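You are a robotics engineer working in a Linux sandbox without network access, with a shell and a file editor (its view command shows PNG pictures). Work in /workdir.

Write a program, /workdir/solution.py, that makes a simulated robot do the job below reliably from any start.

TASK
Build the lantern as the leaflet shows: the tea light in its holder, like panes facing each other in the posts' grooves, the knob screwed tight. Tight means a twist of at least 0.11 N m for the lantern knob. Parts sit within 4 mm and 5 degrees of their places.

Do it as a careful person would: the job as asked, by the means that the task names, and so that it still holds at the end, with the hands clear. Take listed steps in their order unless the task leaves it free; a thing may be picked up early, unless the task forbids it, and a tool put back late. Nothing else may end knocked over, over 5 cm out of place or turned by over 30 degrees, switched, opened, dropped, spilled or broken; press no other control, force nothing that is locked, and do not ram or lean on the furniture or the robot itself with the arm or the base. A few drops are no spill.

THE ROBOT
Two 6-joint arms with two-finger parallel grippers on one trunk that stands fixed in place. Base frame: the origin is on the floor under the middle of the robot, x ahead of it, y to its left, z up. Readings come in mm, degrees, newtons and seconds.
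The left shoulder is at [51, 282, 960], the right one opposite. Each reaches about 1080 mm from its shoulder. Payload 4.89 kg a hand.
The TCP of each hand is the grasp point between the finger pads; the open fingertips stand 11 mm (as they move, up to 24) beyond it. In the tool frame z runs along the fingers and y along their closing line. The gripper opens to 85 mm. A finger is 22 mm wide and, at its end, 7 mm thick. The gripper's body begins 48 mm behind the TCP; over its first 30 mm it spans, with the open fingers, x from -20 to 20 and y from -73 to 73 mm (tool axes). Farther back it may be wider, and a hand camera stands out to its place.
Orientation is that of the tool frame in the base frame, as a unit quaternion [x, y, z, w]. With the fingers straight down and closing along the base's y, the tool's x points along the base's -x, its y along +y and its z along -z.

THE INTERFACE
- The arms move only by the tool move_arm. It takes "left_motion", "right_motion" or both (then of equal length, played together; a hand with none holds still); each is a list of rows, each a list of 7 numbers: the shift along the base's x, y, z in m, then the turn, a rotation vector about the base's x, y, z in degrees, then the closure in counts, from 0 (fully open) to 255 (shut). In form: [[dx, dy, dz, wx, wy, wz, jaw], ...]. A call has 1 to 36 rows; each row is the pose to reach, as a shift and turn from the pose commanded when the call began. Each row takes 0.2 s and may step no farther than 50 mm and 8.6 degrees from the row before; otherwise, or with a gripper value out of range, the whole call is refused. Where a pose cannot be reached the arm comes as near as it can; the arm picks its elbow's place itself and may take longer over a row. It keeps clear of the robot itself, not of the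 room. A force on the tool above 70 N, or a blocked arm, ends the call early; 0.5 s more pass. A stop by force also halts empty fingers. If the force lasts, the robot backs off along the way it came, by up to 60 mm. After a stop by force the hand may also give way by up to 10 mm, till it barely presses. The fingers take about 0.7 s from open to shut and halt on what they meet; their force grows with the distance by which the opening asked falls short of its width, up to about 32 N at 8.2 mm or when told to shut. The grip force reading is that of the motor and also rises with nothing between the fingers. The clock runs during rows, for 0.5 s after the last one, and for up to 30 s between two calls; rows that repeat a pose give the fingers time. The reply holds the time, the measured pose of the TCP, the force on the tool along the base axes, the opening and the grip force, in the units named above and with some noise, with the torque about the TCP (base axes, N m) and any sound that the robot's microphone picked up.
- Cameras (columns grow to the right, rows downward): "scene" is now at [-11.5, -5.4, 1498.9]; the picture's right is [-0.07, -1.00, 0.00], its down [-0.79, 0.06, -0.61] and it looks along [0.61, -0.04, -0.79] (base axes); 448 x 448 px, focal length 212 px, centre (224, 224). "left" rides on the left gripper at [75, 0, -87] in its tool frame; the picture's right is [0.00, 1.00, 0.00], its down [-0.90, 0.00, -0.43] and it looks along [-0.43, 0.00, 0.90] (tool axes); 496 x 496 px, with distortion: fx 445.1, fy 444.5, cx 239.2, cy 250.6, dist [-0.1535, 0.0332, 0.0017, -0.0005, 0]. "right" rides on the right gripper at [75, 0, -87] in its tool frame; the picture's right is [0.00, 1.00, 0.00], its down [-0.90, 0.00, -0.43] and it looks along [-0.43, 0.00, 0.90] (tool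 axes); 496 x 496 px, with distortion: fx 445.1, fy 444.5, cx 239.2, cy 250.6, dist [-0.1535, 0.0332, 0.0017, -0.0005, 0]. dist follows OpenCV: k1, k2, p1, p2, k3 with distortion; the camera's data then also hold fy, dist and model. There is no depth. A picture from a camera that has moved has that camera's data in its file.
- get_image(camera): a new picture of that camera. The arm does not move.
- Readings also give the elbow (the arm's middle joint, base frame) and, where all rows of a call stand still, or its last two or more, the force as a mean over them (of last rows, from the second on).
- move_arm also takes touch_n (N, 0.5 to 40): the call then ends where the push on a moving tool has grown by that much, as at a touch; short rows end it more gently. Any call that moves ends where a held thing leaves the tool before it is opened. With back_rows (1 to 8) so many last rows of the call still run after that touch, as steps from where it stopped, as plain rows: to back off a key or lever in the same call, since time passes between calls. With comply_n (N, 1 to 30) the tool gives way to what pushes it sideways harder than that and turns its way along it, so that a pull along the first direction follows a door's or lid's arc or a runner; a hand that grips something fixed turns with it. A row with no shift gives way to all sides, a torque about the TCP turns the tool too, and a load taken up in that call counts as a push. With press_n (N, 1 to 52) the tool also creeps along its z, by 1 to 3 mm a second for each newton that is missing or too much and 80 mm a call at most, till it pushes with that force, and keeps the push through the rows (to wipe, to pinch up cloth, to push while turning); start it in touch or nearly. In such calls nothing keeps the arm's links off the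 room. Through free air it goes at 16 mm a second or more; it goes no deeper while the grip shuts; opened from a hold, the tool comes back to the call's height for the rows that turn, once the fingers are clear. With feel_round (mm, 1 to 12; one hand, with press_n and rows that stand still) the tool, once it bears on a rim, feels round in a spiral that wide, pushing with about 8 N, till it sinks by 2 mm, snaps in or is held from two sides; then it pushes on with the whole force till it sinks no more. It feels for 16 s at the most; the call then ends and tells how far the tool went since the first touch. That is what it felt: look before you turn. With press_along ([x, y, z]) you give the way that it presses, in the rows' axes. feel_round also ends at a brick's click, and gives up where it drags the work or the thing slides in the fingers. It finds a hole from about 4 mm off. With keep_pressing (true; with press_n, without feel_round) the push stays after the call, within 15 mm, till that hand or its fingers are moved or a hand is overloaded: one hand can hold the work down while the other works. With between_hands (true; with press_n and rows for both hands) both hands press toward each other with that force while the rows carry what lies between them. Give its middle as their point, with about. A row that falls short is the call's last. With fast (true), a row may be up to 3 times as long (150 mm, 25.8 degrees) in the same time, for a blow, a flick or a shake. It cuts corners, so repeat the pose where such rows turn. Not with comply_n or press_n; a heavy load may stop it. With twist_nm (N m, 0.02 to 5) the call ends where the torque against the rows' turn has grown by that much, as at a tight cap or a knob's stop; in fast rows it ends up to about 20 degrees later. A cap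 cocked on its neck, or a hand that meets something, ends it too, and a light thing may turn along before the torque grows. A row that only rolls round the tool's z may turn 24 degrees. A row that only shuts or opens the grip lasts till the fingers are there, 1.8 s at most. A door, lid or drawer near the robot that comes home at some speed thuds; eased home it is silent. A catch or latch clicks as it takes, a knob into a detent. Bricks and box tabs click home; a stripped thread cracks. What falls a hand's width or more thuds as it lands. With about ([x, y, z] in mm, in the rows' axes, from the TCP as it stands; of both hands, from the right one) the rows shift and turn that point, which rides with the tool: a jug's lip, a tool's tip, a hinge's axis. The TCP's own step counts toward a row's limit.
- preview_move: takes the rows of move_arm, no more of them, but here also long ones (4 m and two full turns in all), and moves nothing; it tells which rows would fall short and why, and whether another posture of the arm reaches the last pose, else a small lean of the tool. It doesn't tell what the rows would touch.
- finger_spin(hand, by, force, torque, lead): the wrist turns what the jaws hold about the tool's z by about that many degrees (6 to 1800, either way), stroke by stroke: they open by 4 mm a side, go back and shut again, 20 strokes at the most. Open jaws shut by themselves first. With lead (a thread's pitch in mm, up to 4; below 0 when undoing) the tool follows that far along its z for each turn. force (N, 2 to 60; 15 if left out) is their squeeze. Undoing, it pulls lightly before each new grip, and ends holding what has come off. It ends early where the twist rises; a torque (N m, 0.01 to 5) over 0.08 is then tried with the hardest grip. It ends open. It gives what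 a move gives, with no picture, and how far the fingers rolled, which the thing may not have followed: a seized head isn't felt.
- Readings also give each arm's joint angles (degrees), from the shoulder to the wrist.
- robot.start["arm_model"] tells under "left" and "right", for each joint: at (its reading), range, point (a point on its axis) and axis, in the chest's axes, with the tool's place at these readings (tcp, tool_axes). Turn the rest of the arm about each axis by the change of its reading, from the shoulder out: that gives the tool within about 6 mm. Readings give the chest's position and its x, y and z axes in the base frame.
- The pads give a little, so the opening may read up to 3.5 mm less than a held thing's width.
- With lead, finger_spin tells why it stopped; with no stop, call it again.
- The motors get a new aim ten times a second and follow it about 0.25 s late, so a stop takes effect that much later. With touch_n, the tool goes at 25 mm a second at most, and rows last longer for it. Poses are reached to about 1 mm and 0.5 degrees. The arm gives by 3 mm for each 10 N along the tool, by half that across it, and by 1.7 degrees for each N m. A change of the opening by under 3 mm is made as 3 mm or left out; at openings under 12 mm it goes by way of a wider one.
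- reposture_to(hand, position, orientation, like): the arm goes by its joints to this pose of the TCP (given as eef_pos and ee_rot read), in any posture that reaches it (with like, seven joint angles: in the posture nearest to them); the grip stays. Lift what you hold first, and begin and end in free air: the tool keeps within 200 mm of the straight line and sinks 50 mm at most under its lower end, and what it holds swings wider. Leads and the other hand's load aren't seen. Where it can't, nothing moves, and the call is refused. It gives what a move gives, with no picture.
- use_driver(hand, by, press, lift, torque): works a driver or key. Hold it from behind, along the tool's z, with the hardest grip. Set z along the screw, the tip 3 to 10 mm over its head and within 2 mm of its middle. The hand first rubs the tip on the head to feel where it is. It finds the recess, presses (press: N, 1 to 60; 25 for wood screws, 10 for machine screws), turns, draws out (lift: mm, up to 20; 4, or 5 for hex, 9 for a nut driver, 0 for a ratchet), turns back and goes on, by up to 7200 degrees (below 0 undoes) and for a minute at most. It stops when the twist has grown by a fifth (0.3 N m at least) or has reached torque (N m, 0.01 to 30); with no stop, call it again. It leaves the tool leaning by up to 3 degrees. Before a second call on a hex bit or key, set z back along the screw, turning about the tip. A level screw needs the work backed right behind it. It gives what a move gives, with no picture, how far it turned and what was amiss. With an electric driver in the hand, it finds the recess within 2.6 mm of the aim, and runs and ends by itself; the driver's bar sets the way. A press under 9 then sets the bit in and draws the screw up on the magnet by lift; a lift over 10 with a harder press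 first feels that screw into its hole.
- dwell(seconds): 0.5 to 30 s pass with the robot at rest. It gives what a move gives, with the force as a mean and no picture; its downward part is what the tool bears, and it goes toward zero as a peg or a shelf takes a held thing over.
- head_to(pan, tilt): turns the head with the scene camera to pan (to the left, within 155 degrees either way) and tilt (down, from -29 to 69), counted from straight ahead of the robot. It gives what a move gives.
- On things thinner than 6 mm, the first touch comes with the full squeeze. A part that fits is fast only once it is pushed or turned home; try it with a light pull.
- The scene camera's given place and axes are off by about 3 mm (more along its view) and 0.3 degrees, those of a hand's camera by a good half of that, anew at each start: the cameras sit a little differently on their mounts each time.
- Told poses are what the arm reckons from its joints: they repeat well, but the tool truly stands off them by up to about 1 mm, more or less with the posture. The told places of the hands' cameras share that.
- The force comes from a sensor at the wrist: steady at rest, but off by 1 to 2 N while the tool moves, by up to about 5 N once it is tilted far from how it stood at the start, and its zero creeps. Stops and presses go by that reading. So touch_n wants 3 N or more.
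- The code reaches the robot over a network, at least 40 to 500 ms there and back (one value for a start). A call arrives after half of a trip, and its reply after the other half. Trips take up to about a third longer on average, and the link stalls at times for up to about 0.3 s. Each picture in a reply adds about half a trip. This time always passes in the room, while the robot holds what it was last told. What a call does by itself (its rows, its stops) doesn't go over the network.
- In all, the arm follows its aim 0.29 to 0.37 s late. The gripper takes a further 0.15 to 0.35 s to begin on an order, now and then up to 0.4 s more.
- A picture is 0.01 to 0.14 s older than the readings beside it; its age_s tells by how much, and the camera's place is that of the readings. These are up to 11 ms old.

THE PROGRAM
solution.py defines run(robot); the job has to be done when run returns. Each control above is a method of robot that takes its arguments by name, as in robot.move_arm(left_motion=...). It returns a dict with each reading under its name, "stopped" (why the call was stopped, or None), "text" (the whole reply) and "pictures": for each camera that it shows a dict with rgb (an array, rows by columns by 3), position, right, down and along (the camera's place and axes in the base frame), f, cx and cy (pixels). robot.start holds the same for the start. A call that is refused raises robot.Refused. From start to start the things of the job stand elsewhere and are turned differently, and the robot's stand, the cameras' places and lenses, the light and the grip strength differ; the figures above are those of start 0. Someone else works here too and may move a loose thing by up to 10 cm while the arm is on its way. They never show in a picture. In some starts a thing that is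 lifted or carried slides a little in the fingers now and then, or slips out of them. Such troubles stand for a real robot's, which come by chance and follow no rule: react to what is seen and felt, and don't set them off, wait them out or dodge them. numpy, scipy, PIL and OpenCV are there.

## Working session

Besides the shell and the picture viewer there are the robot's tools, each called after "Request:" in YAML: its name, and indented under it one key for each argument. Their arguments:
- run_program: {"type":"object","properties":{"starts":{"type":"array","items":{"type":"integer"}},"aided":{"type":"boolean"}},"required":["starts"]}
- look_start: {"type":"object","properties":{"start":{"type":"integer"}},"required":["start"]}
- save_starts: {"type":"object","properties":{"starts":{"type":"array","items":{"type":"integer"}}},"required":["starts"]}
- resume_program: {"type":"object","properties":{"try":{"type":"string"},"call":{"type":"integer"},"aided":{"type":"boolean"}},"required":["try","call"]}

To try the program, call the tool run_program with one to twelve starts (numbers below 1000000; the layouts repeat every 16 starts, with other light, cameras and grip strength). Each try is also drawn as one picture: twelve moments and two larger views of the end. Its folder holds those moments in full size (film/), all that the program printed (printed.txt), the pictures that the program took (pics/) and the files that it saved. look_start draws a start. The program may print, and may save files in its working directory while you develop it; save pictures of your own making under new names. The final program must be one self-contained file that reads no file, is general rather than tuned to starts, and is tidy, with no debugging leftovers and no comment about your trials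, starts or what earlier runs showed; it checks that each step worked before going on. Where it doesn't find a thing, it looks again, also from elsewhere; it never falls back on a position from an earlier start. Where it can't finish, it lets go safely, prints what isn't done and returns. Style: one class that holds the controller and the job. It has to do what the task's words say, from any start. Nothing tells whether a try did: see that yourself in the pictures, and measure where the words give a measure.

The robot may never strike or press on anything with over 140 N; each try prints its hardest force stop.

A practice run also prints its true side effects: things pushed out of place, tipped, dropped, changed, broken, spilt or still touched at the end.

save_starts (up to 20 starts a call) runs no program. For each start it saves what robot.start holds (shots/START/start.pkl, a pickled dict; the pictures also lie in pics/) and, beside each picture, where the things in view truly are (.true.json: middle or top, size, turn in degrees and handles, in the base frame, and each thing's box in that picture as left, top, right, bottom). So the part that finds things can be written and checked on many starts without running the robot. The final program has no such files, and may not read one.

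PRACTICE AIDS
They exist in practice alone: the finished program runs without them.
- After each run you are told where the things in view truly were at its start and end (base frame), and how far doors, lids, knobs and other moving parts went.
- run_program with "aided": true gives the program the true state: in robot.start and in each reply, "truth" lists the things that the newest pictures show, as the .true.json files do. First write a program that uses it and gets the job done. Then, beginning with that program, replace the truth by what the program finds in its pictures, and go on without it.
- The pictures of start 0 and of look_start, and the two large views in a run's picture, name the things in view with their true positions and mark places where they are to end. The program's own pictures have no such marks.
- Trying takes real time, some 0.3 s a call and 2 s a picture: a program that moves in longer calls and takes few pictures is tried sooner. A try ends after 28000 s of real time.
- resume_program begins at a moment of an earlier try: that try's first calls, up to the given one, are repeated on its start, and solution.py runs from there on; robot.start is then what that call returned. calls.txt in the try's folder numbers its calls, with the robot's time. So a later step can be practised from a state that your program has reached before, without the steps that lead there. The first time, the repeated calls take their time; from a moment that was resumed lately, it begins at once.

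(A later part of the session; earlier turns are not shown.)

```bash
cd /workdir && cat src/a_geom.py src/b_vision.py
```

```text
"""Builds the lantern kit: holder, tea light, posts, panes, top frame, roof, knob.

Lengths are in mm, angles in degrees, poses are 4 x 4 matrices in the robot's base frame.
A part's own frame has its origin in the middle of its underside and z up.
"""
import itertools
from contextlib import contextmanager, suppress
from functools import lru_cache
from types import SimpleNamespace as Record

import cv2
import numpy as np
from numpy.linalg import inv as inverse
from scipy import ndimage
from scipy.spatial import ConvexHull
from scipy.spatial.transform import Rotation

X, Y, Z = np.eye(3)


# ---------------------------------------------------------------- poses

def pose(rotation=None, position=(0, 0, 0)):
    matrix = np.eye(4)
    matrix[:3, 3] = position
    if rotation is not None:
        matrix[:3, :3] = rotation
    return matrix


def turn(vector):
    """The pose that turns by a rotation vector."""
    return pose(Rotation.from_rotvec(vector, degrees=True).as_matrix())


def shift(vector):
    return pose(None, vector)


def apply(matrix, points):
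    return np.asarray(points, float) @ matrix[:3, :3].T + matrix[:3, 3]


def turn_between(a, b):
    """The rotation vector, in base axes, that takes pose a's axes to pose b's."""
    return Rotation.from_matrix(b[:3, :3] @ a[:3, :3].T).as_rotvec(degrees=True)


def nudge(step, pivot=np.zeros(3)):
    """The pose that turns by step[3:] about a pivot and shifts by step[:3]."""
    return shift(pivot + step[:3]) @ turn(step[3:]) @ shift(-pivot)


def norm(vector):
    return np.linalg.norm(vector, axis=-1)


def angle(a, b):
    return np.degrees(np.arccos(np.clip(a @ b / norm(a) / norm(b), -1, 1)))


def wrap(degrees):
    return (degrees + 180) % 360 - 180


DOWN = turn(180 * Y)


# ---------------------------------------------------------------- shapes

def rectangle(half_x, half_y, z, x=0, y=0):
    return np.array([[x + a * half_x, y + b * half_y, z]
                     for a, b in ((-1, -1), (1, -1), (1, 1), (-1, 1))], float)


def circle(radius, z, count=16):
    t = np.linspace(0, 2 * np.pi, count, endpoint=False)
    return np.c_[radius * np.cos(t), radius * np.sin(t), np.full(count, z)]


def solid(*corners):
    """A convex body: its corners, and its faces as rows (normal, offset)."""
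    corners = np.vstack(corners)
    hull = ConvexHull(corners)
    return Record(corners=corners, triangles=hull.simplices,
                  faces=np.unique(hull.equations.round(5), axis=0))


def box(half_x, half_y, low, high, x=0, y=0):
    return solid(rectangle(half_x, half_y, low, x, y), rectangle(half_x, half_y, high, x, y))


def drum(radius, low, high):
    return solid(circle(radius, low), circle(radius, high))


def skin(solids, spacing):
    """Points spread over the surface of some solids."""
    points = []
    for piece in solids:
        for a, b, c in piece.corners[piece.triangles]:
            n = int(max(norm(a - b), norm(b - c), norm(c - a)) / spacing) + 1
            i, j = np.triu_indices(n + 1)
            points.append(a + np.outer(i, b - a) / n + np.outer(n - j, c - a) / n)
    points = np.vstack(points)
    return points[np.unique(np.round(points / spacing * 1.5), axis=0, return_index=True)[1]]


def line(a, b, spacing=3.0):
    """Samples along a straight edge, as rows (point, tangent)."""
    a, b = np.asarray(a, float), np.asarray(b, float)
    length = norm(b - a)
    count = max(3, int(length / spacing))
    margin = min(1.5, length / 3) / length
    points = a + np.outer(np.linspace(margin, 1 - margin, count), b - a)
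    return np.c_[points, np.tile((b - a) / length, (count, 1))]


def loop(corners, spacing=3.0):
    return np.vstack([line(a, b, spacing) for a, b in zip(corners, np.roll(corners, -1, 0))])


def rungs(lower, upper, spacing=4.0):
    return np.vstack([line(a, b, spacing) for a, b in zip(lower, upper)])


def ring(radius, z):
    points = circle(radius, z, int(radius * 2.5))
    return np.c_[points, np.cross(Z, points) / radius]


def shape(colour, solids, edges, height, symmetry, barrels=(), painted=None):
    """A part's model.

    It looks alike after each turn by `symmetry` degrees (0 if round). Barrels (radius, low, high)
    add the outlines of round walls; `painted` lists the solids that bear its colour, if not all do.
    """
    return Record(colour=colour, solids=solids, edges=np.vstack(edges), height=height, symmetry=symmetry,
                  barrels=barrels, skin=skin(solids, 6), paint=skin(painted or solids, 4))


SOCKETS = rectangle(50, 50, 0)
BASE_TOP, RING_TOP, SOCKET_FLOOR = 24.0, 28.0, 6.0
HOLDER, HOLDER_FLOOR, LIGHT = 15.0, 2.8, 23.6
POST, PANE, FRAME, POCKET = 135.0, 105.0, 17.0, 11.0
PLUG, EAVE, CAP_FOOT, CAP_TOP, STUD_TOP = 7.5, 12.0, 40.3, 57.6, 67.8
KNOB, THREAD, PITCH, RACK = 28.0, 5.3, 1.0, 22.0


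def post_shape():
    side = 8.85
    outline = np.array([(-side, -side), (side, -side), (side, -2.3), (4, -2.3), (4, 2.3), (side, 2.3),
                        (side, side), (2.3, side), (2.3, 4), (-2.3, 4), (-2.3, side), (-side, side)])
    low, high = (np.c_[outline, np.full(12, z)] for z in (0, POST))
    outer = np.abs(outline).max(1) == side
    rounded_top = high * (0.975, 0.975, 0.998)
    edges = [loop(rounded_top, 1.5), loop(rectangle(side, side, 0), 2), rungs(low[outer], high[outer], 6)]
    return shape("white", [box(8.7, 8.7, 0, POST - 0.2)], edges, POST, 360)


def pane_shape(colour):
    low, high = rectangle(45, 1.5, 0), rectangle(45, 1.5, PANE)
    border = [box(45, 1.5, PANE - 9, PANE), box(4, 1.5, 20, PANE, x=-41), box(4, 1.5, 20, PANE, x=41)]
    prints = [loop([(-35, y, 10), (35, y, 10), (35, y, PANE - 10), (-35, y, PANE - 10)], 5) for y in (-1.5, 1.5)]
    ends = [line((x, -1.2, z), (x, 1.2, z), 0.4) for x in (-45, 45) for z in (0, PANE)]
    edges = [loop(low), loop(high), rungs(low, high)] + prints + ends
    return shape(colour, [box(45, 1.5, 0, PANE)], edges, PANE, 180, painted=border)


SHAPES = {
    "base": shape("brown", [box(66, 66, 0, BASE_TOP), drum(27, BASE_TOP, RING_TOP)],
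                  [loop(rectangle(65.85, 65.85, BASE_TOP), 4)]
                  + [loop(rectangle(9.5, 9.5, BASE_TOP, x, y), 2.5) for x, y, _ in SOCKETS], BASE_TOP, 90),
    "holder": shape("gold", [drum(22, 0, HOLDER)], [ring(22, HOLDER), ring(19.75, HOLDER), ring(22, 0)],
                    HOLDER, 0, [(22, 1, HOLDER - 1)]),
    "light": shape("white", [drum(18.9, 0, LIGHT), drum(4, LIGHT, 41)], [ring(18.85, LIGHT), ring(18.85, 0)],
                   LIGHT, 0, [(18.9, 1, LIGHT - 1)], [drum(18.9, 0, LIGHT)]),
    "post": post_shape(),
    "red pane": pane_shape("red"),
    "blue pane": pane_shape("blue"),
    "frame": shape("brown", [box(66, 14, 0, FRAME, y=s * 52) for s in (-1, 1)]
                   + [box(14, 66, 0, FRAME, x=s * 52) for s in (-1, 1)],
                   [loop(rectangle(half, half, z)) for half in (65.85, 38.1) for z in (0, FRAME)]
                   + [rungs(rectangle(66, 66, 0), rectangle(66, 66, FRAME))], FRAME, 90),
    "roof": shape("green", [box(37, 37, 0, PLUG), box(18, 18, CAP_FOOT, CAP_TOP), drum(2.8, CAP_TOP, STUD_TOP),
                            solid(rectangle(70, 70, PLUG), rectangle(70, 70, EAVE), rectangle(18, 18, CAP_FOOT))],
                  [loop(rectangle(69.8, 69.8, EAVE), 4), loop(rectangle(69.8, 69.8, PLUG), 4),
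                   loop(rectangle(17.8, 17.8, CAP_TOP), 2),
                   rungs(rectangle(17.8, 17.8, CAP_FOOT), rectangle(17.8, 17.8, CAP_TOP), 2)],
                  CAP_TOP, 90, [(2.8, CAP_TOP, STUD_TOP)]),
    "knob": shape("gold", [drum(9, 0, 11), solid(circle(9, 11), circle(14, 13), circle(14, 24.5), circle(9, KNOB))],
                  [ring(14, 24.5), ring(14, 13), ring(9, 0)], KNOB, 0, [(14, 13, 24.5), (9, 0, 11)]),
}


def part(kind, where):
    return Record(kind=kind, shape=SHAPES[kind], solids=SHAPES[kind].solids, pose=where, home=where, placed=False)


def middle(thing):
    return apply(thing.pose, thing.shape.height / 2 * Z)


def sits(thing, place):
    """Whether a part is at a place, well within what the job allows."""
    off = middle(thing) - apply(place, thing.shape.height / 2 * Z)
    return norm(off) < 3 and norm(turn_between(place, thing.pose)) < 4.5


def tip_reach(gap):
    """How far the fingertips stand beyond the TCP."""
    return np.interp(gap, [20, 27, 43, 60, 85], [24.2, 24.0, 22.1, 18.8, 11.0])


@lru_cache(maxsize=None)
def gripper(gap):
    """The hand's solids in the tool frame: fingers and palm, then camera and wrist."""
    tip, half = tip_reach(gap), gap / 2
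    fingers = [solid(rectangle(15, 23, -49), rectangle(20, 43, -85), rectangle(38, 38, -105))]
    for s in (-1, 1):
        def slab(half_x, inner, outer, z):
            return rectangle(half_x, (outer - inner) / 2, z, y=s * (inner + outer) / 2)
        fingers += [solid(slab(11, half, half + 7.5, tip), slab(11, half, half + 7.5, tip - 38)),
                    solid(slab(8, half + 7, half + 14, tip - 6), slab(8, half + 7, half + 14, tip - 38)),
                    solid(slab(15, half + 2, half + 18, tip - 37), slab(17, half + 2, half + 34, tip - 45),
                          slab(20, 6, 65 + gap / 10, -70 - gap / 4), slab(20, 6, 45, -95))]
    rear = [box(34, 14, -125, -84, x=66), box(14, 19, -123, -85, x=-43), drum(42, -290, -105)]
    return Record(fingers=fingers, solids=fingers + rear)


@lru_cache(maxsize=None)
def gripper_skin(gap):
    return skin(gripper(gap).solids, 7)


def body(solids, where):
    return Record(solids=solids, pose=where)


def hidden(eye, points, bodies):
    """Which points some body (anything with solids and a pose) hides from the eye."""
    result = np.zeros(len(points), bool)
    for other in bodies:
        local = inverse(other.pose)
        start, ends = apply(local, eye), apply(local, points)
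        for piece in other.solids:
            normals, offsets = piece.faces[:, :3], piece.faces[:, 3] + 0.15
            a, b = normals @ start + offsets, ends @ normals.T + offsets
            with np.errstate(divide="ignore", invalid="ignore"):
                crossing = a / (a - b)
            enter = np.where(a > 0, np.where(b < a, crossing, np.inf), 0).max(1)
            leave = np.where((a <= 0) & (b > 0), crossing, 1).min(1)
            result |= enter < leave
    return result


def clearance(points, bodies):
    """A lower bound, up to 20 mm, on the distance from the points to the bodies; negative inside."""
    least, low, high = 20.0, points.min(0) - 20, points.max(0) + 20
    for other in bodies:
        for piece in other.solids:
            corners = apply(other.pose, piece.corners)
            if np.all(corners.min(0) < high) and np.all(corners.max(0) > low):
                near = points[np.all((points > corners.min(0) - 20) & (points < corners.max(0) + 20), 1)]
                if len(near):
                    local = apply(inverse(other.pose), near)
                    least = min(least, (local @ piece.faces[:, :3].T + piece.faces[:, 3]).max(1).min())
    return least


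# ---------------------------------------------------------------- the arms

SIDE = {"left": 1, "right": -1}
OTHER = {"left": "right", "right": "left"}
FULL_STRETCH, FULL_ROLL = 806.0, 170.0
CAMERA = shift((75, 0, -87.5)) @ turn(-25.5 * Y) @ turn(90 * Z)


def shoulder(hand):
    return np.array([60.0, 420.0 * SIDE[hand], 960.0])


def posture(hand, tool):
    """How far the arm stretches for a pose of the tool, and how far its wrist rolls."""
    wrist = tool[:3, 3] - 242 * tool[:3, 2] - shoulder(hand)
    heading = np.arctan2(wrist[1], wrist[0]) + SIDE[hand] * np.arcsin(134 / max(norm(wrist[:2]), 135))
    ahead = np.array([np.cos(heading), np.sin(heading), 0])
    link = np.cross(tool[:3, 2], np.cross(Z, ahead))
    link /= norm(link)
    forearm_end = wrist - 100 * link
    roll = np.arctan2(np.cross(tool[:3, 0], link) @ tool[:3, 2], -link @ tool[:3, 0])
    return np.hypot(forearm_end @ ahead, forearm_end[2]), np.degrees(roll)


def reachable(hand, tool):
    stretch, roll = posture(hand, tool)
    return 280 < stretch < FULL_STRETCH and abs(roll) < FULL_ROLL


def drawn_in(hand, tool):
    """The pose, moved level toward the shoulder as far as the arm's reach asks."""
    inward = (shoulder(hand) - tool[:3, 3]) * (1, 1, 0)
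    for _ in range(20):
        excess = posture(hand, tool)[0] - FULL_STRETCH
        if excess < 0:
            break
        tool = shift((excess + 1) * inward / norm(inward)) @ tool
    return tool


def glide(hand, start, goal, step):
    """Poses at most a step apart from start to goal, turning the way that the wrist can."""
    rolls = np.array([posture(hand, end)[1] for end in (start, goal)])
    if abs(rolls[1] - rolls[0]) < 20:
        rolls[:] = 0
    first, last = (end @ turn(-roll * Z) for end, roll in zip((start, goal), rolls))
    way, swing = goal[:3, 3] - start[:3, 3], turn_between(first, last)
    count = 1 + int(max(norm(way) / step, (norm(swing) + abs(rolls[1] - rolls[0])) / min(7.0, step / 3)))
    return [pose((turn(t * swing) @ first @ turn(np.interp(t, (0, 1), rolls) * Z))[:3, :3], start[:3, 3] + t * way)
            for t in np.arange(1, count + 1) / count]


def pointing(yaw, lean):
    """The tool turned down, then leant about its closing line and turned about the vertical."""
    return turn(yaw * Z) @ turn(-lean * Y) @ DOWN


def upright(where):
    """The same place and heading without any tilt."""
    return shift(where[:3, 3]) @ turn(np.degrees(np.arctan2(where[1, 0], where[0, 0])) * Z)


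def tilt(where):
    return angle(where[:3, 2], Z)


def raised(where, height):
    return shift(height * Z) @ where
# ---------------------------------------------------------------- pictures

def project(view, points):
    """Pixel places of points, and whether they fall inside the picture."""
    local = apply(inverse(view.camera), points)
    depth = np.maximum(local[..., 2], 1.0)
    x, y = local[..., 0] / depth, local[..., 1] / depth
    k1, k2, p1, p2, k3 = view.dist
    r2 = np.minimum(x * x + y * y, 1.0)
    radial = 1 + r2 * (k1 + r2 * (k2 + r2 * k3))
    u = view.focal[0] * (x * radial + 2 * p1 * x * y + p2 * (r2 + 2 * x * x)) + view.centre[0]
    v = view.focal[1] * (y * radial + 2 * p2 * x * y + p1 * (r2 + 2 * y * y)) + view.centre[1]
    rows, columns = view.image.shape[:2]
    inside = (local[..., 2] > 30) & (u > 4) & (u < columns - 5) & (v > 4) & (v < rows - 5)
    return np.stack([u, v], -1), inside


def sample(image, pixels):
    return cv2.remap(image, pixels.astype(np.float32), None, cv2.INTER_LINEAR, borderMode=cv2.BORDER_REPLICATE)


def rays(view, pixels):
    matrix = np.array([[view.focal[0], 0, view.centre[0]], [0, view.focal[1], view.centre[1]], [0, 0, 1]])
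    flat = cv2.undistortPoints(np.asarray(pixels, float).reshape(-1, 1, 2), matrix, view.dist).reshape(-1, 2)
    return np.c_[flat, np.ones(len(flat))] @ view.camera[:3, :3].T


def make_view(picture, mount, hands):
    """A picture with its camera's pose, corrected by the mount, and the hands that may be in it."""
< truncated lines 368-403 >
...   return view.colours


# ---------------------------------------------------------------- fitting models to edges

PROFILE_STEP = 0.5


def edges_in_view(view, thing, bodies, reach):
    """The thing's visible edge samples, with the picture's contrast across each up to `reach` pixels away."""
    eye = view.camera[:3, 3]
    edges = [thing.shape.edges]
    local_eye = apply(inverse(thing.pose), eye)
    for radius, low, high in thing.shape.barrels:
        spread = np.arccos(min(1.0, radius / max(norm(local_eye[:2]), 1e-6)))
        for bearing in np.arctan2(local_eye[1], local_eye[0]) + np.array([-spread, spread]) * 1.0:
            foot = radius * np.array([np.cos(bearing), np.sin(bearing), 0])
            edges.append(line(foot + low * Z, foot + high * Z, 1.2))
    edges = np.vstack(edges)
    points, tangents = apply(thing.pose, edges[:, :3]), edges[:, 3:] @ thing.pose[:3, :3].T
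    pixels, keep = project(view, points)
    along = project(view, points + tangents)[0] - pixels
    keep &= norm(along) > 0.12 * view.focal[0] / norm(points - eye)
    others = [other for other in bodies if other is not thing] + view.hands
    keep &= ~hidden(eye, points, [thing])
    for margin in np.array([[1, 1, 0], [-1, -1, 0], [1, -1, 0], [-1, 1, 0]]) @ view.camera[:3, :3].T:
        keep[keep] = ~hidden(eye, points[keep] + 0.8 * margin, others)
    points, pixels, along = points[keep], pixels[keep], along[keep]
    if len(points) == 0:
        return None
    along /= norm(along)[:, None]
    across = np.c_[-along[:, 1], along[:, 0]]
    offsets = np.arange(-reach - 1, reach + 1.01, PROFILE_STEP)
    track = pixels[:, None] + offsets[None, :, None] * across[:, None]
    profile = sum(sample(view.image, track + k * along[:, None]) for k in (-2, -1, 0, 1, 2)) / 5
    contrast = norm(profile[:, 4:] - profile[:, :-4]) / 2
    slope = np.stack([np.sum((project(view, points + 0.1 * axis)[0] - pixels) * across, 1) / 0.1
                      for axis in np.eye(3)], 1)
    return Record(points=points, slope=slope, contrast=contrast, offsets=offsets[2:-2])


def motion_rows(found, frame):
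    """Pixels by which each sample moves for a shift (mm) and a turn (degrees) in a frame."""
    lever = np.radians(np.cross(found.points - frame[:3, 3], found.slope))
    return np.c_[found.slope @ frame[:3, :3], lever @ frame[:3, :3]]


def strength(contrast):
    contrast = np.maximum(contrast - 2, 0)
    return contrast / (contrast + 8)


def nearest_edges(found, width):
    """For each sample, how far off the best nearby edge lies, and its strength."""
    c = found.contrast
    peak = (c[:, 1:-1] >= c[:, :-2]) & (c[:, 1:-1] > c[:, 2:])
    merit = peak * np.sqrt(c[:, 1:-1]) * np.exp(-0.5 * (found.offsets[1:-1] / width) ** 2)
    rows, k = np.arange(len(c)), merit.argmax(1) + 1
    before, top, after = c[rows, k - 1], c[rows, k], c[rows, k + 1]
    fine = 0.5 * (before - after) / np.minimum(before - 2 * top + after, -1e-6)
    return found.offsets[k] + PROFILE_STEP * np.clip(fine, -1, 1), strength(top) * (merit.max(1) > 0)


def best_step(founds, frame, spread):
    """The shift and turn in a frame, within about the spread, that lays the most samples on edges."""
    rows = np.vstack([motion_rows(found, frame) for found in founds]) * spread
    merit = strength(np.vstack([found.contrast for found in founds]))
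    offsets = founds[0].offsets
    merit = np.pad(merit - 0.5 * ndimage.uniform_filter1d(merit, 17, axis=1), ((0, 0), (1, 1)))
    random = np.random.default_rng(0)
    steps = np.vstack([np.zeros(6), random.normal(size=(1500, 6)) * 0.7])
    effect = np.sqrt((rows ** 2).mean(0)) + 1e-6
    blur = min(4.0, max(1.0, effect.max() / 2.5))
    for _ in range(7):
        smooth = ndimage.gaussian_filter1d(merit, blur / PROFILE_STEP, axis=1, mode="constant")
        index = np.rint((steps @ rows.T - offsets[0]) / PROFILE_STEP).astype(int) + 1
        score = smooth[np.arange(len(rows)), np.clip(index, 0, len(offsets) + 1)].mean(1)
        best = steps[np.argsort(-score * (1 - 0.01 * (steps ** 2).sum(1)))[:25]]
        scatter = np.minimum(0.6 * blur / effect, 0.3)
        steps = np.vstack([best, np.repeat(best, 24, 0) + random.normal(size=(600, 6)) * scatter])
        blur = max(0.5, blur * 0.65)
    return best[0] * spread


def own_frame(thing):
    return thing.pose @ shift(thing.shape.height / 2 * Z)


def search(views, thing, bodies, spread, frame=None):
    """Moves the thing to where its edges match best. The spread is in the frame, or in the thing's own."""
    frame = own_frame(thing) if frame is None else frame
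    for scale in (1.0, 0.3):
        nearest = min(norm(view.camera[:3, 3] - middle(thing)) for view in views)
        sway = max(spread[:3]) + np.radians(max(spread[3:])) * 60
        reach = int(np.clip(1.5 * scale * sway * views[0].focal[0] / nearest, 5, 40))
        founds = [found for found in (edges_in_view(view, thing, bodies, reach) for view in views) if found]
        if founds:
            step = best_step(founds, frame, scale * np.asarray(spread, float))
            thing.pose = frame @ nudge(step) @ inverse(frame) @ thing.pose


def register(view, things, bodies, spread):
    """Shifts the camera so that things of known pose match the picture."""
    founds = [found for found in (edges_in_view(view, thing, bodies, 14) for thing in things) if found]
    if sum(len(found.points) for found in founds) > 30:
        view.camera = view.camera @ nudge(-best_step(founds, view.camera, np.asarray(spread, float)))


def refine(views, free, fixed, bodies, slack, mount_spread=None):
    """Least squares on the edges, for the poses of the free things and of the cameras.

    free lists (thing, spread, frame) as for search. Each camera is tied by its slack (mm, degrees)
    to view.told @ view.mount. With mount_spread, a further correction shared by all views is returned.
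    """
    size = 6 * (len(free) + len(views) + 1)
    frames = [own_frame(thing) if frame is None else frame for thing, _, frame in free]
    spreads = np.r_[np.ravel([spread for _, spread, _ in free]), np.tile(np.repeat(slack, 3), len(views)),
                    np.repeat(mount_spread or (1e-4, 1e-4), 3)]
    state = np.zeros(size)
    for k, view in enumerate(views, len(free)):
        offset = inverse(view.told @ view.mount) @ view.camera
        state[6 * k:6 * k + 6] = np.r_[offset[:3, 3], turn_between(np.eye(4), offset)]
    starts = [thing.pose for thing, _, _ in free]
    for width in (1.5, 1.0, 0.8):
        rows, misses, strengths = [], [], []
        for v, view in enumerate(views, len(free)):
            for t, thing in enumerate([entry[0] for entry in free] + list(fixed)):
                found = edges_in_view(view, thing, bodies, 3)
                if found:
                    block = np.zeros((len(found.points), size))
                    block[:, 6 * v:6 * v + 6] = block[:, -6:] = -motion_rows(found, view.camera)
                    if t < len(free):
                        block[:, 6 * t:6 * t + 6] = motion_rows(found, frames[t])
                    miss, weight = nearest_edges(found, width)
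                    rows.append(block), misses.append(miss), strengths.append(weight)
        if not rows:
            break
        rows, misses, strengths = np.vstack(rows), np.concatenate(misses), np.concatenate(strengths)
        step = np.zeros(size)
        for _ in range(4):
            weight = strengths / (1 + ((misses - rows @ step) / (0.6 * width)) ** 2) ** 2 / 0.8 ** 2
            step = np.linalg.solve((rows.T * weight) @ rows + np.diag(spreads ** -2.0),
                                   rows.T @ (weight * misses) - state / spreads ** 2)
        state += step
        for t, (thing, _, _) in enumerate(free):
            thing.pose = frames[t] @ nudge(state[6 * t:6 * t + 6]) @ inverse(frames[t]) @ starts[t]
        for v, view in enumerate(views, len(free)):
            view.camera = view.told @ view.mount @ nudge(state[-6:]) @ nudge(state[6 * v:6 * v + 6])
    return nudge(state[-6:])


def edge_support(views, thing, bodies):
    """The share of the thing's visible edge samples that lie on an edge in the pictures."""
    hits = []
    for view in views:
        found = edges_in_view(view, thing, bodies, 3)
        if found:
            miss, weight = nearest_edges(found, 1.0)
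            hits.append(ramp(np.abs(miss), 1.6, 0.8) * ramp(weight, 0.05, 0.25))
    return np.concatenate(hits).mean() if sum(map(len, hits)) >= 12 else 0.0


# ---------------------------------------------------------------- finding parts

CELL = 3.0
FAIR_FIT = 0.55


def colour_at(views, colour, points):
    """How much a grid of points has the colour in the views that show each; less where few do."""
    total, count = 0, 0
    for view in views:
        pixels, inside = project(view, points)
        maps = colour_maps(view)
        seen = inside * sample(maps["open"], pixels)
        total, count = total + seen * sample(maps[colour], pixels), count + seen
    return (1.3 * total / (count + 0.9)).astype(np.float32), (count > 0.5).astype(np.float32)


def colour_matches(views, kind, rest, floor, centre, half, count):
    """The poses on a floor, within `half` of a centre, where the colours best suit a part resting so."""
    model = SHAPES[kind]
    points = apply(rest, model.paint)
    if model.colour == "white":
        points = points[points[:, 2] > points[:, 2].max() - 2]
    layers = np.rint((points[:, 2] - points[:, 2].max()) / 20)
    heights = {layer: points[layers == layer, 2].mean() for layer in np.unique(layers)}
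    size = int(norm(points[:, :2]).max() / CELL) + 6
    axes = [np.arange(c - h - size * CELL, c + h + size * CELL, CELL) for c, h in zip(centre, half)]
    grid = np.stack(np.meshgrid(*axes, 0.0, indexing="ij"), -1)[:, :, 0]
    planes = {layer: colour_at(views, model.colour, grid + (floor + z) * Z) for layer, z in heights.items()}
    widest = max(heights, key=lambda layer: (np.ptp(points[layers == layer, :2], axis=0).sum().round(-1), layer))

    def blend(layer, mask):
        return np.array([cv2.filter2D(plane, -1, mask.astype(np.float32)) for plane in planes[layer]])

    period = model.symmetry if rest[2, 2] > 0.9 else 180
    yaws = np.arange(0, period, 7.5) if period and size > 12 else [0]
    scores = []
    for yaw in yaws:
        cells = np.rint(apply(turn(yaw * Z), points)[:, :2] / CELL).astype(int) + size
        masks = {layer: np.zeros((2 * size + 1,) * 2, bool) for layer in heights}
        for layer, mask in masks.items():
            mask[tuple(cells[layers == layer].T)] = True
        apart = ndimage.distance_transform_edt(~np.any(list(masks.values()), 0)) * CELL
        on, seen = sum(blend(layer, mask) for layer, mask in masks.items())
        off, around = blend(widest, (apart > 5) & (apart < 13))
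        scores.append(on / np.maximum(seen, 0.5 * sum(map(np.sum, masks.values()))) - off / np.maximum(around, 1))
    best, which = np.max(scores, 0), np.argmax(scores, 0)
    peaks = np.argwhere((best == ndimage.maximum_filter(best, 7)) & (best > 0.25))
    peaks = sorted(map(tuple, peaks), key=lambda cell: -best[cell])[:count]
    return [(best[cell], shift(grid[cell] + floor * Z) @ turn(yaws[which[cell]] * Z) @ rest) for cell in peaks]


def loose_spread(thing):
    """How far a roughly placed part may be off. The roof may rest aslant on the board's edge."""
    tilts = {"roof": (8, 8), "post": (0.3, 0.3), "red pane": (1.5, 0.2), "blue pane": (1.5, 0.2)}
    reach = 7 if thing.kind == "roof" else 4
    rise = 0.3 if thing.shape.height > 100 else reach
    return np.array([reach, reach, rise, *tilts.get(thing.kind, (1, 1)), 5 if thing.shape.symmetry else 1e-3])


def settle(views, thing, bodies, spread, slack=(0.4, 0.06)):
    """Fits a part to the views and returns how well it fits."""
    search(views, thing, bodies, spread)
    refine([Record(**vars(view)) for view in views], [(thing, spread, None)], [], bodies, slack)
    return edge_support(views, thing, bodies)


def best_of(views, thing, bodies, poses):
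    """Gives the thing that one of the poses which the views support best."""
    supports = [edge_support(views, part(thing.kind, where), [other for other in bodies if other is not thing])
                for where in poses]
    thing.pose = poses[int(np.argmax(supports))]


def turn_grooves(views, thing, bodies):
    """Finds which of a post's sides have the grooves."""
    if thing.kind == "post":
        best_of(views, thing, bodies, alike(thing.pose, 90))


def square_post(views, thing, bodies):
    """Finds which way a post is turned."""
    poses = []
    for guess in alike(thing.pose, 30)[:3]:
        thing.pose = guess
        search(views, thing, bodies, np.array([3, 3, 0.3, 0.4, 0.4, 12]), thing.pose @ shift(POST * Z))
        poses.append(thing.pose)
    best_of(views, thing, bodies, poses)
    turn_grooves(views, thing, bodies)


def overlap(thing, others):
    return clearance(apply(thing.pose, thing.shape.skin), others) < -1.2


def detect(views, kind, count, known, fixtures, floor, centre, half, rest=np.eye(4)):
    """Up to `count` parts of a kind that the views show, other than the known ones; the surest first."""
    found = []
    for colour, where in colour_matches(views, kind, rest, floor, centre, half, 6 * count + 4):
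        thing = part(kind, where)
        showing = [view for view in views if project(view, middle(thing))[1]]
        if not showing or any(norm(middle(thing) - middle(other)) < 14 for other in known + found):
            continue
        if kind == "post":
            square_post(showing, thing, known + fixtures)
        support = settle(showing, thing, known + fixtures, loose_spread(thing))
        if abs(thing.pose[2, 3] - floor) < 4 and kind != "roof":
            thing.pose = raised(thing.pose, floor - thing.pose[2, 3])
            support = settle(showing, thing, known + fixtures, loose_spread(thing) * (0.5, 0.5, 0.05, 1, 1, 0.3))
        thing.merit = support + colour / 2
        needed = 0.68 if thing.shape.colour == "white" else FAIR_FIT
        if support > needed and thing.merit > 0.85 and not overlap(thing, known):
            found.append(thing)
        if sum(other.merit > 1.0 for other in found) >= count:
            break
    chosen = []
    for thing in sorted(found, key=lambda thing: -thing.merit):
        if len(chosen) < count and not overlap(thing, chosen):
            chosen.append(thing)
    return chosen


def racks(things, floor):
    """The racks in which the posts and the panes stand, each as the hull of two neighbours' feet."""
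    found = []
    for a, b in itertools.combinations(things, 2):
        if a.shape.height == b.shape.height > 100 and norm(a.pose[:2, 3] - b.pose[:2, 3]) < 70:
            half = (21, 21) if a.kind == "post" else (57, 17)
            feet = np.vstack([apply(thing.pose, rectangle(*half, 0)) for thing in (a, b)]) * (1, 1, 0)
            found.append(body([solid(feet, feet + 22 * Z)], shift(floor * Z)))
    return found
```

```bash
cd /workdir && sed -n 20,70p src/b_vision.py; cat src/c_plan.py src/z_dev.py dev.py mk.sh e6.py e7.py
```

```text
def rays(view, pixels):
    matrix = np.array([[view.focal[0], 0, view.centre[0]], [0, view.focal[1], view.centre[1]], [0, 0, 1]])
    flat = cv2.undistortPoints(np.asarray(pixels, float).reshape(-1, 1, 2), matrix, view.dist).reshape(-1, 2)
    return np.c_[flat, np.ones(len(flat))] @ view.camera[:3, :3].T


def make_view(picture, mount, hands):
    """A picture with its camera's pose, corrected by the mount, and the hands that may be in it."""
    axes = Rotation.from_matrix(np.array([picture["right"], picture["down"], picture["along"]]).T)
    told = pose(axes.as_matrix(), picture["position"])
    return Record(image=np.asarray(picture["rgb"], np.float32), told=told, mount=mount, camera=told @ mount, hands=hands,
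                  focal=(picture["f"], picture.get("fy", picture["f"])), centre=(picture["cx"], picture["cy"]),
                  dist=np.array(picture.get("dist", [0] * 5), float), colours=None)


def ramp(values, zero, one):
    return np.clip((values - zero) / (one - zero), 0, 1)


def colour_maps(view):
    """How much each pixel looks like each of the parts' colours, judged against the pale green board."""
    if view.colours is None:
        logs = np.log(cv2.GaussianBlur(view.image, (0, 0), 0.7) + 4)
        few = logs[::4, ::4].reshape(-1, 3)
        pale = few[(np.ptp(few, axis=1) < 0.3) & (few.mean(1) > np.percentile(few.mean(1), 90) - 0.5)]
        board = pale[pale[:, 0] - pale[:, 1] <= np.percentile(pale[:, 0] - pale[:, 1], 70)] if len(pale) else few
        logs -= np.median(board, 0)
        light, red, blue = logs.mean(2), logs[..., 0] - logs[..., 1], logs[..., 2] - logs[..., 1]
        lit, glare = ramp(light, -2.0, -1.6), ramp(view.image[..., 0], 235, 250)
        rows, columns = light.shape
        grid = np.stack(np.meshgrid(np.arange(2, columns, 4), np.arange(2, rows, 4)), -1)
        eye = view.camera[:3, 3]
        covered = hidden(eye, eye + 400 * rays(view, grid), view.hands).reshape(grid.shape[:2])
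        covered = ndimage.binary_dilation(covered, iterations=2).astype(np.float32)
        view.colours = {
            "open": 1 - cv2.resize(covered, (columns, rows), interpolation=cv2.INTER_NEAREST),
            "brown": lit * ramp(red, 0.12, 0.22) * ramp(red, 0.7, 0.55) * ramp(red + blue, 0.0, 0.1),
            "gold": np.maximum(lit * ramp(blue, -0.3, -0.45) * ramp(red, -0.05, 0.05), glare * ramp(blue, -0.1, -0.2)),
            "green": lit * ramp(red, -0.15, -0.3) * ramp(blue, -0.12, -0.25),
            "red": lit * ramp(red, 0.4, 0.6) * ramp(blue, -0.5, -0.3),
            "blue": lit * ramp(blue, 0.12, 0.25) * ramp(red, 0.15, 0.05),
            "white": ramp(light, -0.05, 0.15) * ramp(red, 0.02, 0.07) * ramp(blue, -0.2, -0.1),
        }
    return view.colours


# ---------------------------------------------------------------- fitting models to edges

PROFILE_STEP = 0.5
# ---------------------------------------------------------------- grasps and routes

PAD = 6.0


def grasp_style(width, opening, points, roll_step, depth):
    """How a part is held, and how deep it sinks into its place.

    The points, best first, are where the pads bear, PAD mm behind the fingertips.
    """
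    grasps = []
    for (rank, point), roll, lean in itertools.product(enumerate(points), range(0, 360, roll_step),
                                                       (0, 8, 16, 24, 32, 40, 48, -10, -20, -30, -40, -50)):
        tool = turn(roll * Z) @ shift(point) @ pointing(0, lean) @ shift((PAD - tip_reach(width)) * Z)
        grasps.append(Record(tool=tool, lean=lean, cost=4 * rank + (lean if lean >= 0 else 10 - 1.5 * lean)))
    return Record(width=width, opening=opening, grasps=grasps, depth=depth)


PANE_STYLE = grasp_style(3, 22, [(x, 0, PANE - z) for z in (24, 15) for x in (0, 16)], 180,
                         SOCKET_FLOOR + POST - BASE_TOP)
STYLES = {
    "holder": grasp_style(44, 58, [(0, 0, z) for z in (11.5, 13.5, 15.5)], 15, RING_TOP - BASE_TOP),
    "light": grasp_style(38, 52, [(0, 0, z) for z in (20, 22, 24)], 15, HOLDER - HOLDER_FLOOR),
    "post": grasp_style(18, 34, [(0, 0, POST - 30)], 90, BASE_TOP - SOCKET_FLOOR),
    "red pane": PANE_STYLE,
    "blue pane": PANE_STYLE,
    "frame": grasp_style(28, 44, [(0, y, z) for z in (8, 10) for y in (52, -52)], 90, POCKET),
    "roof": grasp_style(36, 54, [(0, 0, CAP_FOOT + z) for z in (7.5, 9.5, 12)], 90, PLUG),
    "knob": grasp_style(28, 44, [(0, 0, 17)], 15, STUD_TOP - CAP_TOP - THREAD),
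}


def alike(where, symmetry):
    """The poses in which a part looks the same as in the given one."""
    return [where @ turn(roll * Z) for roll in range(0, 360, symmetry or 15)]


def stance(thing):
    """The pose in which to take a part: upright, unless it really rests aslant."""
    return upright(thing.pose) if tilt(thing.pose) < (2 if thing.kind == "roof" else 5) else thing.pose


def strain(hand, tools):
    """A cost for how near the arm comes to its limits at these poses; infinite beyond them."""
    cost = 0.0
    for tool in tools:
        if not reachable(hand, tool):
            return np.inf
        stretch, roll = posture(hand, tool)
        cost = max(cost, max(0, stretch - 740) / 6 + abs(roll) / 30)
    return cost


def hand_clearance(tool, gaps, obstacles):
    return min(clearance(apply(tool, gripper_skin(round(gap))), obstacles) for gap in gaps)


def shaft_clearance(tool, gaps, obstacles):
    """The least room that the hand has at a pose and on its way straight up from there."""
    room = hand_clearance(tool, gaps, obstacles)
    for height in range(15, 200, 15):
        if room > 0:
            room = min(room, hand_clearance(raised(tool, height), gaps[:1], obstacles) - 1)
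    return room


def plan_transfer(thing, targets, obstacles, depth, lean=90):
    """The easiest hand, grasp and target for taking a part from where it is to one of the targets."""
    style = STYLES[thing.kind]
    start, gaps = stance(thing), (style.opening, style.width)
    picks = []
    for hand, grasp in itertools.product(SIDE, (grasp for grasp in style.grasps if abs(grasp.lean) <= lean)):
        tool = start @ grasp.tool
        picks.append((grasp.cost + strain(hand, [tool, raised(tool, 45)]), hand, grasp.tool))
    best = None
    for cost, hand, grasp in sorted(picks, key=lambda pick: pick[0]):
        if cost >= (best.cost if best else np.inf):
            break
        room = shaft_clearance(start @ grasp, gaps, obstacles)
        if room < 0.8:
            continue
        costs = [cost + 2 * max(0, 8 - room) + norm(turn_between(start, target)) / 60
                 + strain(hand, [target @ grasp, raised(target @ grasp, depth + 8)]) for target in targets]
        for k in np.argsort(costs):
            if costs[k] >= (best.cost if best else np.inf):
                break
            if shaft_clearance(targets[k] @ grasp, gaps, obstacles) > 0.8:
                best = Record(cost=costs[k], hand=hand, grasp=grasp, target=targets[k], depth=depth)
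                break
    return best


def plan_route(hand, start, goal, points, obstacles, lowest):
    """A way up, across and down on which the points (in the tool frame) keep off the obstacles.

    On the way across they also stay above the height `lowest`. A short way may go straight.
    """
    least = min(0.5, *(clearance(apply(end, points), obstacles) - 1 for end in (start, goal)))
    low = max(end[2, 3] + max(0, lowest - apply(end, points)[:, 2].min()) for end in (start, goal))
    ways = [([start, goal], [least])] if norm(goal[:2, 3] - start[:2, 3]) < 30 else []
    for height in np.arange(low, low + 320, 20):
        tops = [drawn_in(hand, raised(end, height - end[2, 3])) for end in (start, goal)]
        ways.append(([start, *tops, goal], [least, 10, least]))
    for corners, margins in ways:
        if all(clearance(apply(drawn_in(hand, tool), points), obstacles) >= margin
               for a, b, margin in zip(corners, corners[1:], margins) for tool in glide(hand, a, b, 18)):
            return corners
    return None


def aimed(attitude, target, distance):
    """The tool's pose with this attitude in which its camera looks straight at a target."""
    camera = attitude @ CAMERA
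    return shift(target - distance * camera[:3, 2] - camera[:3, 3]) @ attitude


def vantages(target, distances):
    """Tool poses from which the hand's camera sees a target from above."""
    for distance, yaw, lean, sway in itertools.product(distances, range(0, 360, 30),
                                                       (-40, -25, -10, 5, 20), (0, -25, 25)):
        yield aimed(pointing(yaw, lean) @ turn(sway * X), target, distance)


def side_vantages(hand, target):
    """Tool poses from which the hand's camera sees a target aslant from the hand's own side, the best first."""
    for distance, yaw in itertools.product((380, 430, 480, 540), (45, 58, 32)):
        yield aimed(pointing(-yaw * SIDE[hand], 35), target, distance)




import pickle, time, traceback
np.set_printoptions(suppress=True, precision=2, linewidth=170)
def show(T): return np.r_[T[:3,3],Rotation.from_matrix(T[:3,:3]).as_euler('xyz',degrees=True)].round(2)
T0 = time.time()
def LOG(*a):
    with open('log.txt','a') as f: print(*a, file=f)
class Counting:
    def __init__(self, robot, count=0): self.r = robot; self.count = count; self.start = robot.start; self.Refused = robot.Refused
    def __getattr__(self, name):
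        def call(**k):
            self.count += 1
            reply = getattr(self.r, name)(**k)
            heard = [l for l in reply['text'].split('\n') if 'sound' in l or 'heard' in l]
            if heard or (reply.get('stopped') and 'as much as was asked' not in reply['stopped']): LOG('   !!', self.count, reply.get('stopped'), heard)
            return reply
        return call
_settle = settle
def settle(*a, **k):
    settle.last = _settle(*a, **k); return settle.last
class Dev(LanternBuilder):
    n = 0
    def note(self, *a): LOG(f"[{self.state['clock']:.0f}] c{self.robot.count} v{self.n}", *a)
    def mark(self, name):
        pickle.dump(self.snapshot(), open(name + '.pkl', 'wb')); self.note('== mark', name, 'real', round(time.time() - T0))
    def snapshot(self):
        return dict(hand=self.hand, mount=dict(self.mount), offset={k: v.copy() for k, v in self.offset.items()}, base=self.base and self.base.pose,
                    kit=[(t.kind, t.pose, t.home, t.placed) for t in self.kit], fixtures=[([s.corners for s in f.solids], f.pose) for f in self.fixtures],
                    held=next((k for k, t in enumerate(self.kit) if t is self.held), None), grip=self.grip, aim=dict(self.aim), jaw=dict(self.jaw),
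                    state={k: v for k, v in self.state.items() if k != 'pictures'}, count=self.robot.count, surveyed=self.surveyed)
    def look(self):
        v = super().look()
        self.n += 1
        d = self.snapshot(); d['picture'] = self.state['pictures'][self.hand]
        pickle.dump(d, open(f'v{self.n:03d}.pkl', 'wb'))
        return v
    def look_twice(self, near):
        o = self.offset[self.hand].copy(); r = super().look_twice(near); self.doff = self.offset[self.hand] - o; return r
    def sight(self, thing, share):
        p = thing.pose
        try: super().sight(thing, share)
        finally: self.note('sight', thing.kind, round(settle.last, 2), show(thing.pose) - show(p))
    def take(self, thing, plan):
        self.mark(f'take{self.robot.count:03d}')
        self.note('plan', thing.kind, plan.hand, round(plan.cost), show(thing.pose @ plan.grasp), show(plan.target))
        self.target = plan.target
        try: super().take(thing, plan)
        finally: self.note('gap', self.gap(), self.state[self.hand + '_gripper_force'], self.state[self.hand + '_eef_pos'])
    def check_grip(self):
        g = self.grip; s = None
        try: s = super().check_grip(); return s
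        finally: self.note('grip', s and round(s, 2), show(shift(-8 * Z) @ self.grip @ inverse(g) @ shift(8 * Z)), 'off', self.doff, 'at', show(inverse(self.target) @ self.tool() @ self.grip))
    def insert(self, target, depth):
        self.target = target; super().insert(target, depth)
    def lower(self, target, depth):
        a = self.held.pose[:3, 3] - target[:3, 3]; super().lower(target, depth)
        self.note('tap from', a, 'to', self.held.pose[:3, 3] - target[:3, 3], self.state[self.hand + '_ft_force'])
    def set_back(self):
        self.note('MISHAP', traceback.format_exc().strip().split('\n')[-1], self.gap(), self.state[self.hand + '_eef_pos']); self.mark(f'mishap{self.robot.count:03d}'); super().set_back()
    def find_again(self, thing):
        p = thing.pose; super().find_again(thing); self.note('FOUND', thing.kind, show(thing.pose), 'moved', thing.pose[:3, 3] - p[:3, 3])
    def locate(self, thing, target):
        super().locate(thing, target); self.note('placed', thing.kind, round(settle.last, 2), show(inverse(target) @ thing.pose))
    def knob_height(self):
        h = None
        try: h = super().knob_height(); return h
        finally: self.note('knob', h and round(h, 2), round(settle.last, 2), 'roof', show(inverse(self.base.pose) @ self.the('roof').pose))
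    def spin(self, d):
        r = super().spin(d); self.note('spin', self.state.get('fingers rolled'), r); return r
def marked(name):
    def step(self): getattr(LanternBuilder, name)(self); self.mark(name)
    setattr(Dev, name, step)
for _n in ('survey','set_holder','set_light','set_posts','set_panes','set_frame','set_roof','set_knob','tighten_knob'): marked(_n)
def restore(b, d):
    if isinstance(d, str): d = pickle.load(open(d, 'rb'))
    b.state = {**d['state'], **b.state}; b.hand=d['hand']; b.mount=dict(d['mount']); b.offset={k:v.copy() for k,v in d['offset'].items()}; b.aim=dict(d['aim']); b.jaw=dict(d['jaw'])
    b.base=part('base',d['base']) if d['base'] is not None else None
    if 'kit' not in d: d['kit']=[(k,p,p,False) for k,p in d['loose']]+[(k,p,p,True) for k,p in d['placed']]
    b.kit=[part(k,p) for k,p,_,_ in d['kit']]
    for t,(_,_,h,p) in zip(b.kit,d['kit']): t.home=h; t.placed=p
    b.fixtures=[body([solid(c) for c in cs],p) for cs,p in d['fixtures']]
    b.held=b.kit[d['held']] if d['held'] is not None else None; b.grip=d['grip']; b.surveyed=d.get('surveyed',True)
    if hasattr(b.robot,'count'): b.robot.count=d.get('count',0)
    return b
from tools import *
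import time, glob
for f in ('a_geom','b_vision','c_plan','d_job','z_dev'): exec(compile(open(f'/workdir/src/{f}.py').read(),f,'exec'))
def rundir(run): return sorted(glob.glob(f'/workdir/runs/{run}*'))[-1]
def hands_of(r,own):
    out=[]
    for h in ('left','right'):
        t,R=toolpose(r,h); g=gripper(round(r[h+'_finger_gap']))
        out.append(Record(pose=pose(R,t),solids=g.fingers if h==own else g.solids))
    return out
def xview(run,n,own,mount=np.eye(4)):
    p,r,_=xp(run,n); return make_view(p,mount,hands_of(r,own))
def snap(run,n): return pickle.load(open(f'{rundir(run)}/'+(f'v{n:03d}.pkl' if isinstance(n,int) else n+'.pkl'),'rb'))
def world(run,n):
    d=snap(run,n); b=restore(LanternBuilder(Record(start=d['state'])),d)
    if 'picture' in d:
        b.view=make_view(dict(d['picture'],position=d['picture']['position']+b.offset[b.hand]),b.mount[b.hand],[b.hand_body(h,h!=b.hand) for h in SIDE])
    return b
def draw(view,things,bodies,k=2,crop=True,margin=15,gamma=1):
    im=up((255*(view.image/255)**gamma).astype(np.uint8),k); allp=[]
    for t in things:
        f=edges_in_view(view,t,bodies,3)
        if not f: continue
        m,w=nearest_edges(f,1.0); px=project(view,f.points)[0]; allp.append(px)
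        for (u,v),a,b in zip(px,m,w):
            cv2.circle(im,(int(((u+.5)*k-.5)*16),int(((v+.5)*k-.5)*16)),12,(0,255,0) if abs(a)<1.2 and b>.2 else (255,0,255),-1,cv2.LINE_AA,4)
    if crop and allp:
        a=np.vstack(allp); lo=np.maximum(a.min(0)-margin,0).astype(int)*k; hi=(a.max(0)+margin).astype(int)*k
        im=im[lo[1]:hi[1],lo[0]:hi[0]]
    return np.ascontiguousarray(im[::-1,::-1])
def fitsize(im,s):
    k=s/max(im.shape[:2]); return cv2.resize(im,None,fx=k,fy=k,interpolation=cv2.INTER_AREA if k<1 else cv2.INTER_CUBIC)
def show(T): return np.r_[T[:3,3],Rotation.from_matrix(T[:3,:3]).as_euler('xyz',degrees=True)].round(2)
def sheet(run,ns,size=280,cols=4,marks=False,out='tmp/a.png'):
    ims=[]
    for n in ns:
        b=world(run,n)
        im=fitsize(draw(b.view,b.parts() if marks else [],b.bodies(),k=2,crop=False),size)
        cv2.putText(im,str(n),(3,14),0,.5,(255,255,0),1); ims.append(im)
    save(out,grid(ims,cols))
from scipy.optimize import minimize
def fitdims(views,make,x0,T,bodies=()):
    def cost(x):
        t=Record(shape=Record(edges=np.vstack(make(x)[0]),barrels=make(x)[1]),solids=T.solids,pose=T.pose)
        s=[]
        for v in views:
            f=edges_in_view(v,t,list(bodies),1)
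            if f: s.append(np.sqrt(f.contrast[:,2]))
        return -np.concatenate(s).mean()
    x0=np.array(x0,float)
    r=minimize(cost,x0,method='Nelder-Mead',options=dict(initial_simplex=np.vstack([x0,x0+np.eye(len(x0))*.5]),xatol=.02,fatol=1e-3))
    return r.x.round(2),round(r.fun,2)
#!/bin/bash
cat src/a_geom.py <(echo; echo) src/b_vision.py src/c_plan.py src/d_job.py src/z_dev.py $1 > solution.py
python3 -c "import ast;ast.parse(open('solution.py').read())" && python3 -c "import solution"
def run(robot):
    b = Dev(Counting(robot)); b.build(); b.mark('end')
def run(robot):
    b = restore(Dev(Counting(robot,367)),'/workdir/runs/011_start32/end.pkl')
    h=b.hand; knob=b.the('knob'); roof=b.the('roof')
    def see():
        v=b.look(); s=settle([v],knob,b.bodies(),np.array([1,1,2,2,2,1e-3]),(.05,.01)); s2=settle([v],roof,b.bodies(),np.array([1,1,1,1,1,3]),(.05,.01)); print('knob',round(s,2),show(inverse(roof.pose)@knob.pose),'roof',show(roof.pose))
    def tell(r): print([l for l in r['text'].split('\n') if not l.startswith(('left_','right_','chest','head','left j','right j'))], r['stopped'], r[h+'_eef_pos'], r[h+'_ee_rot'], r[h+'_ft_force'], r[h+'_ft_torque'], r[h+'_finger_gap'], r[h+'_joint angles'][-1])
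    def centre():
        goal=shift(np.r_[knob.pose[:2,3],knob.pose[2,3]+17+18])@pointing(0,0)
        b.move(goal,step=10)
    for tq in (0.16,0.16):
        see(); centre()
        tell(b.update(b.robot.finger_spin(hand=h,by=540,force=15,torque=tq,lead=1.0))); b.aim[h]=b.told(h)
    see(); centre(); b.set_gap(0); tell(b.state)
    for k in range(10):
        b.follow([b.commanded()@turn(2*Z)]); b.follow([b.commanded()]*3); print(k, b.state[h+'_ft_torque'], b.state[h+'_joint angles'][-1])
        if abs(b.state[h+'_ft_torque'][2])>.3: break
    b.set_gap(44); see()
    b.move(raised(b.commanded(),60))
    b.mark('end')
```

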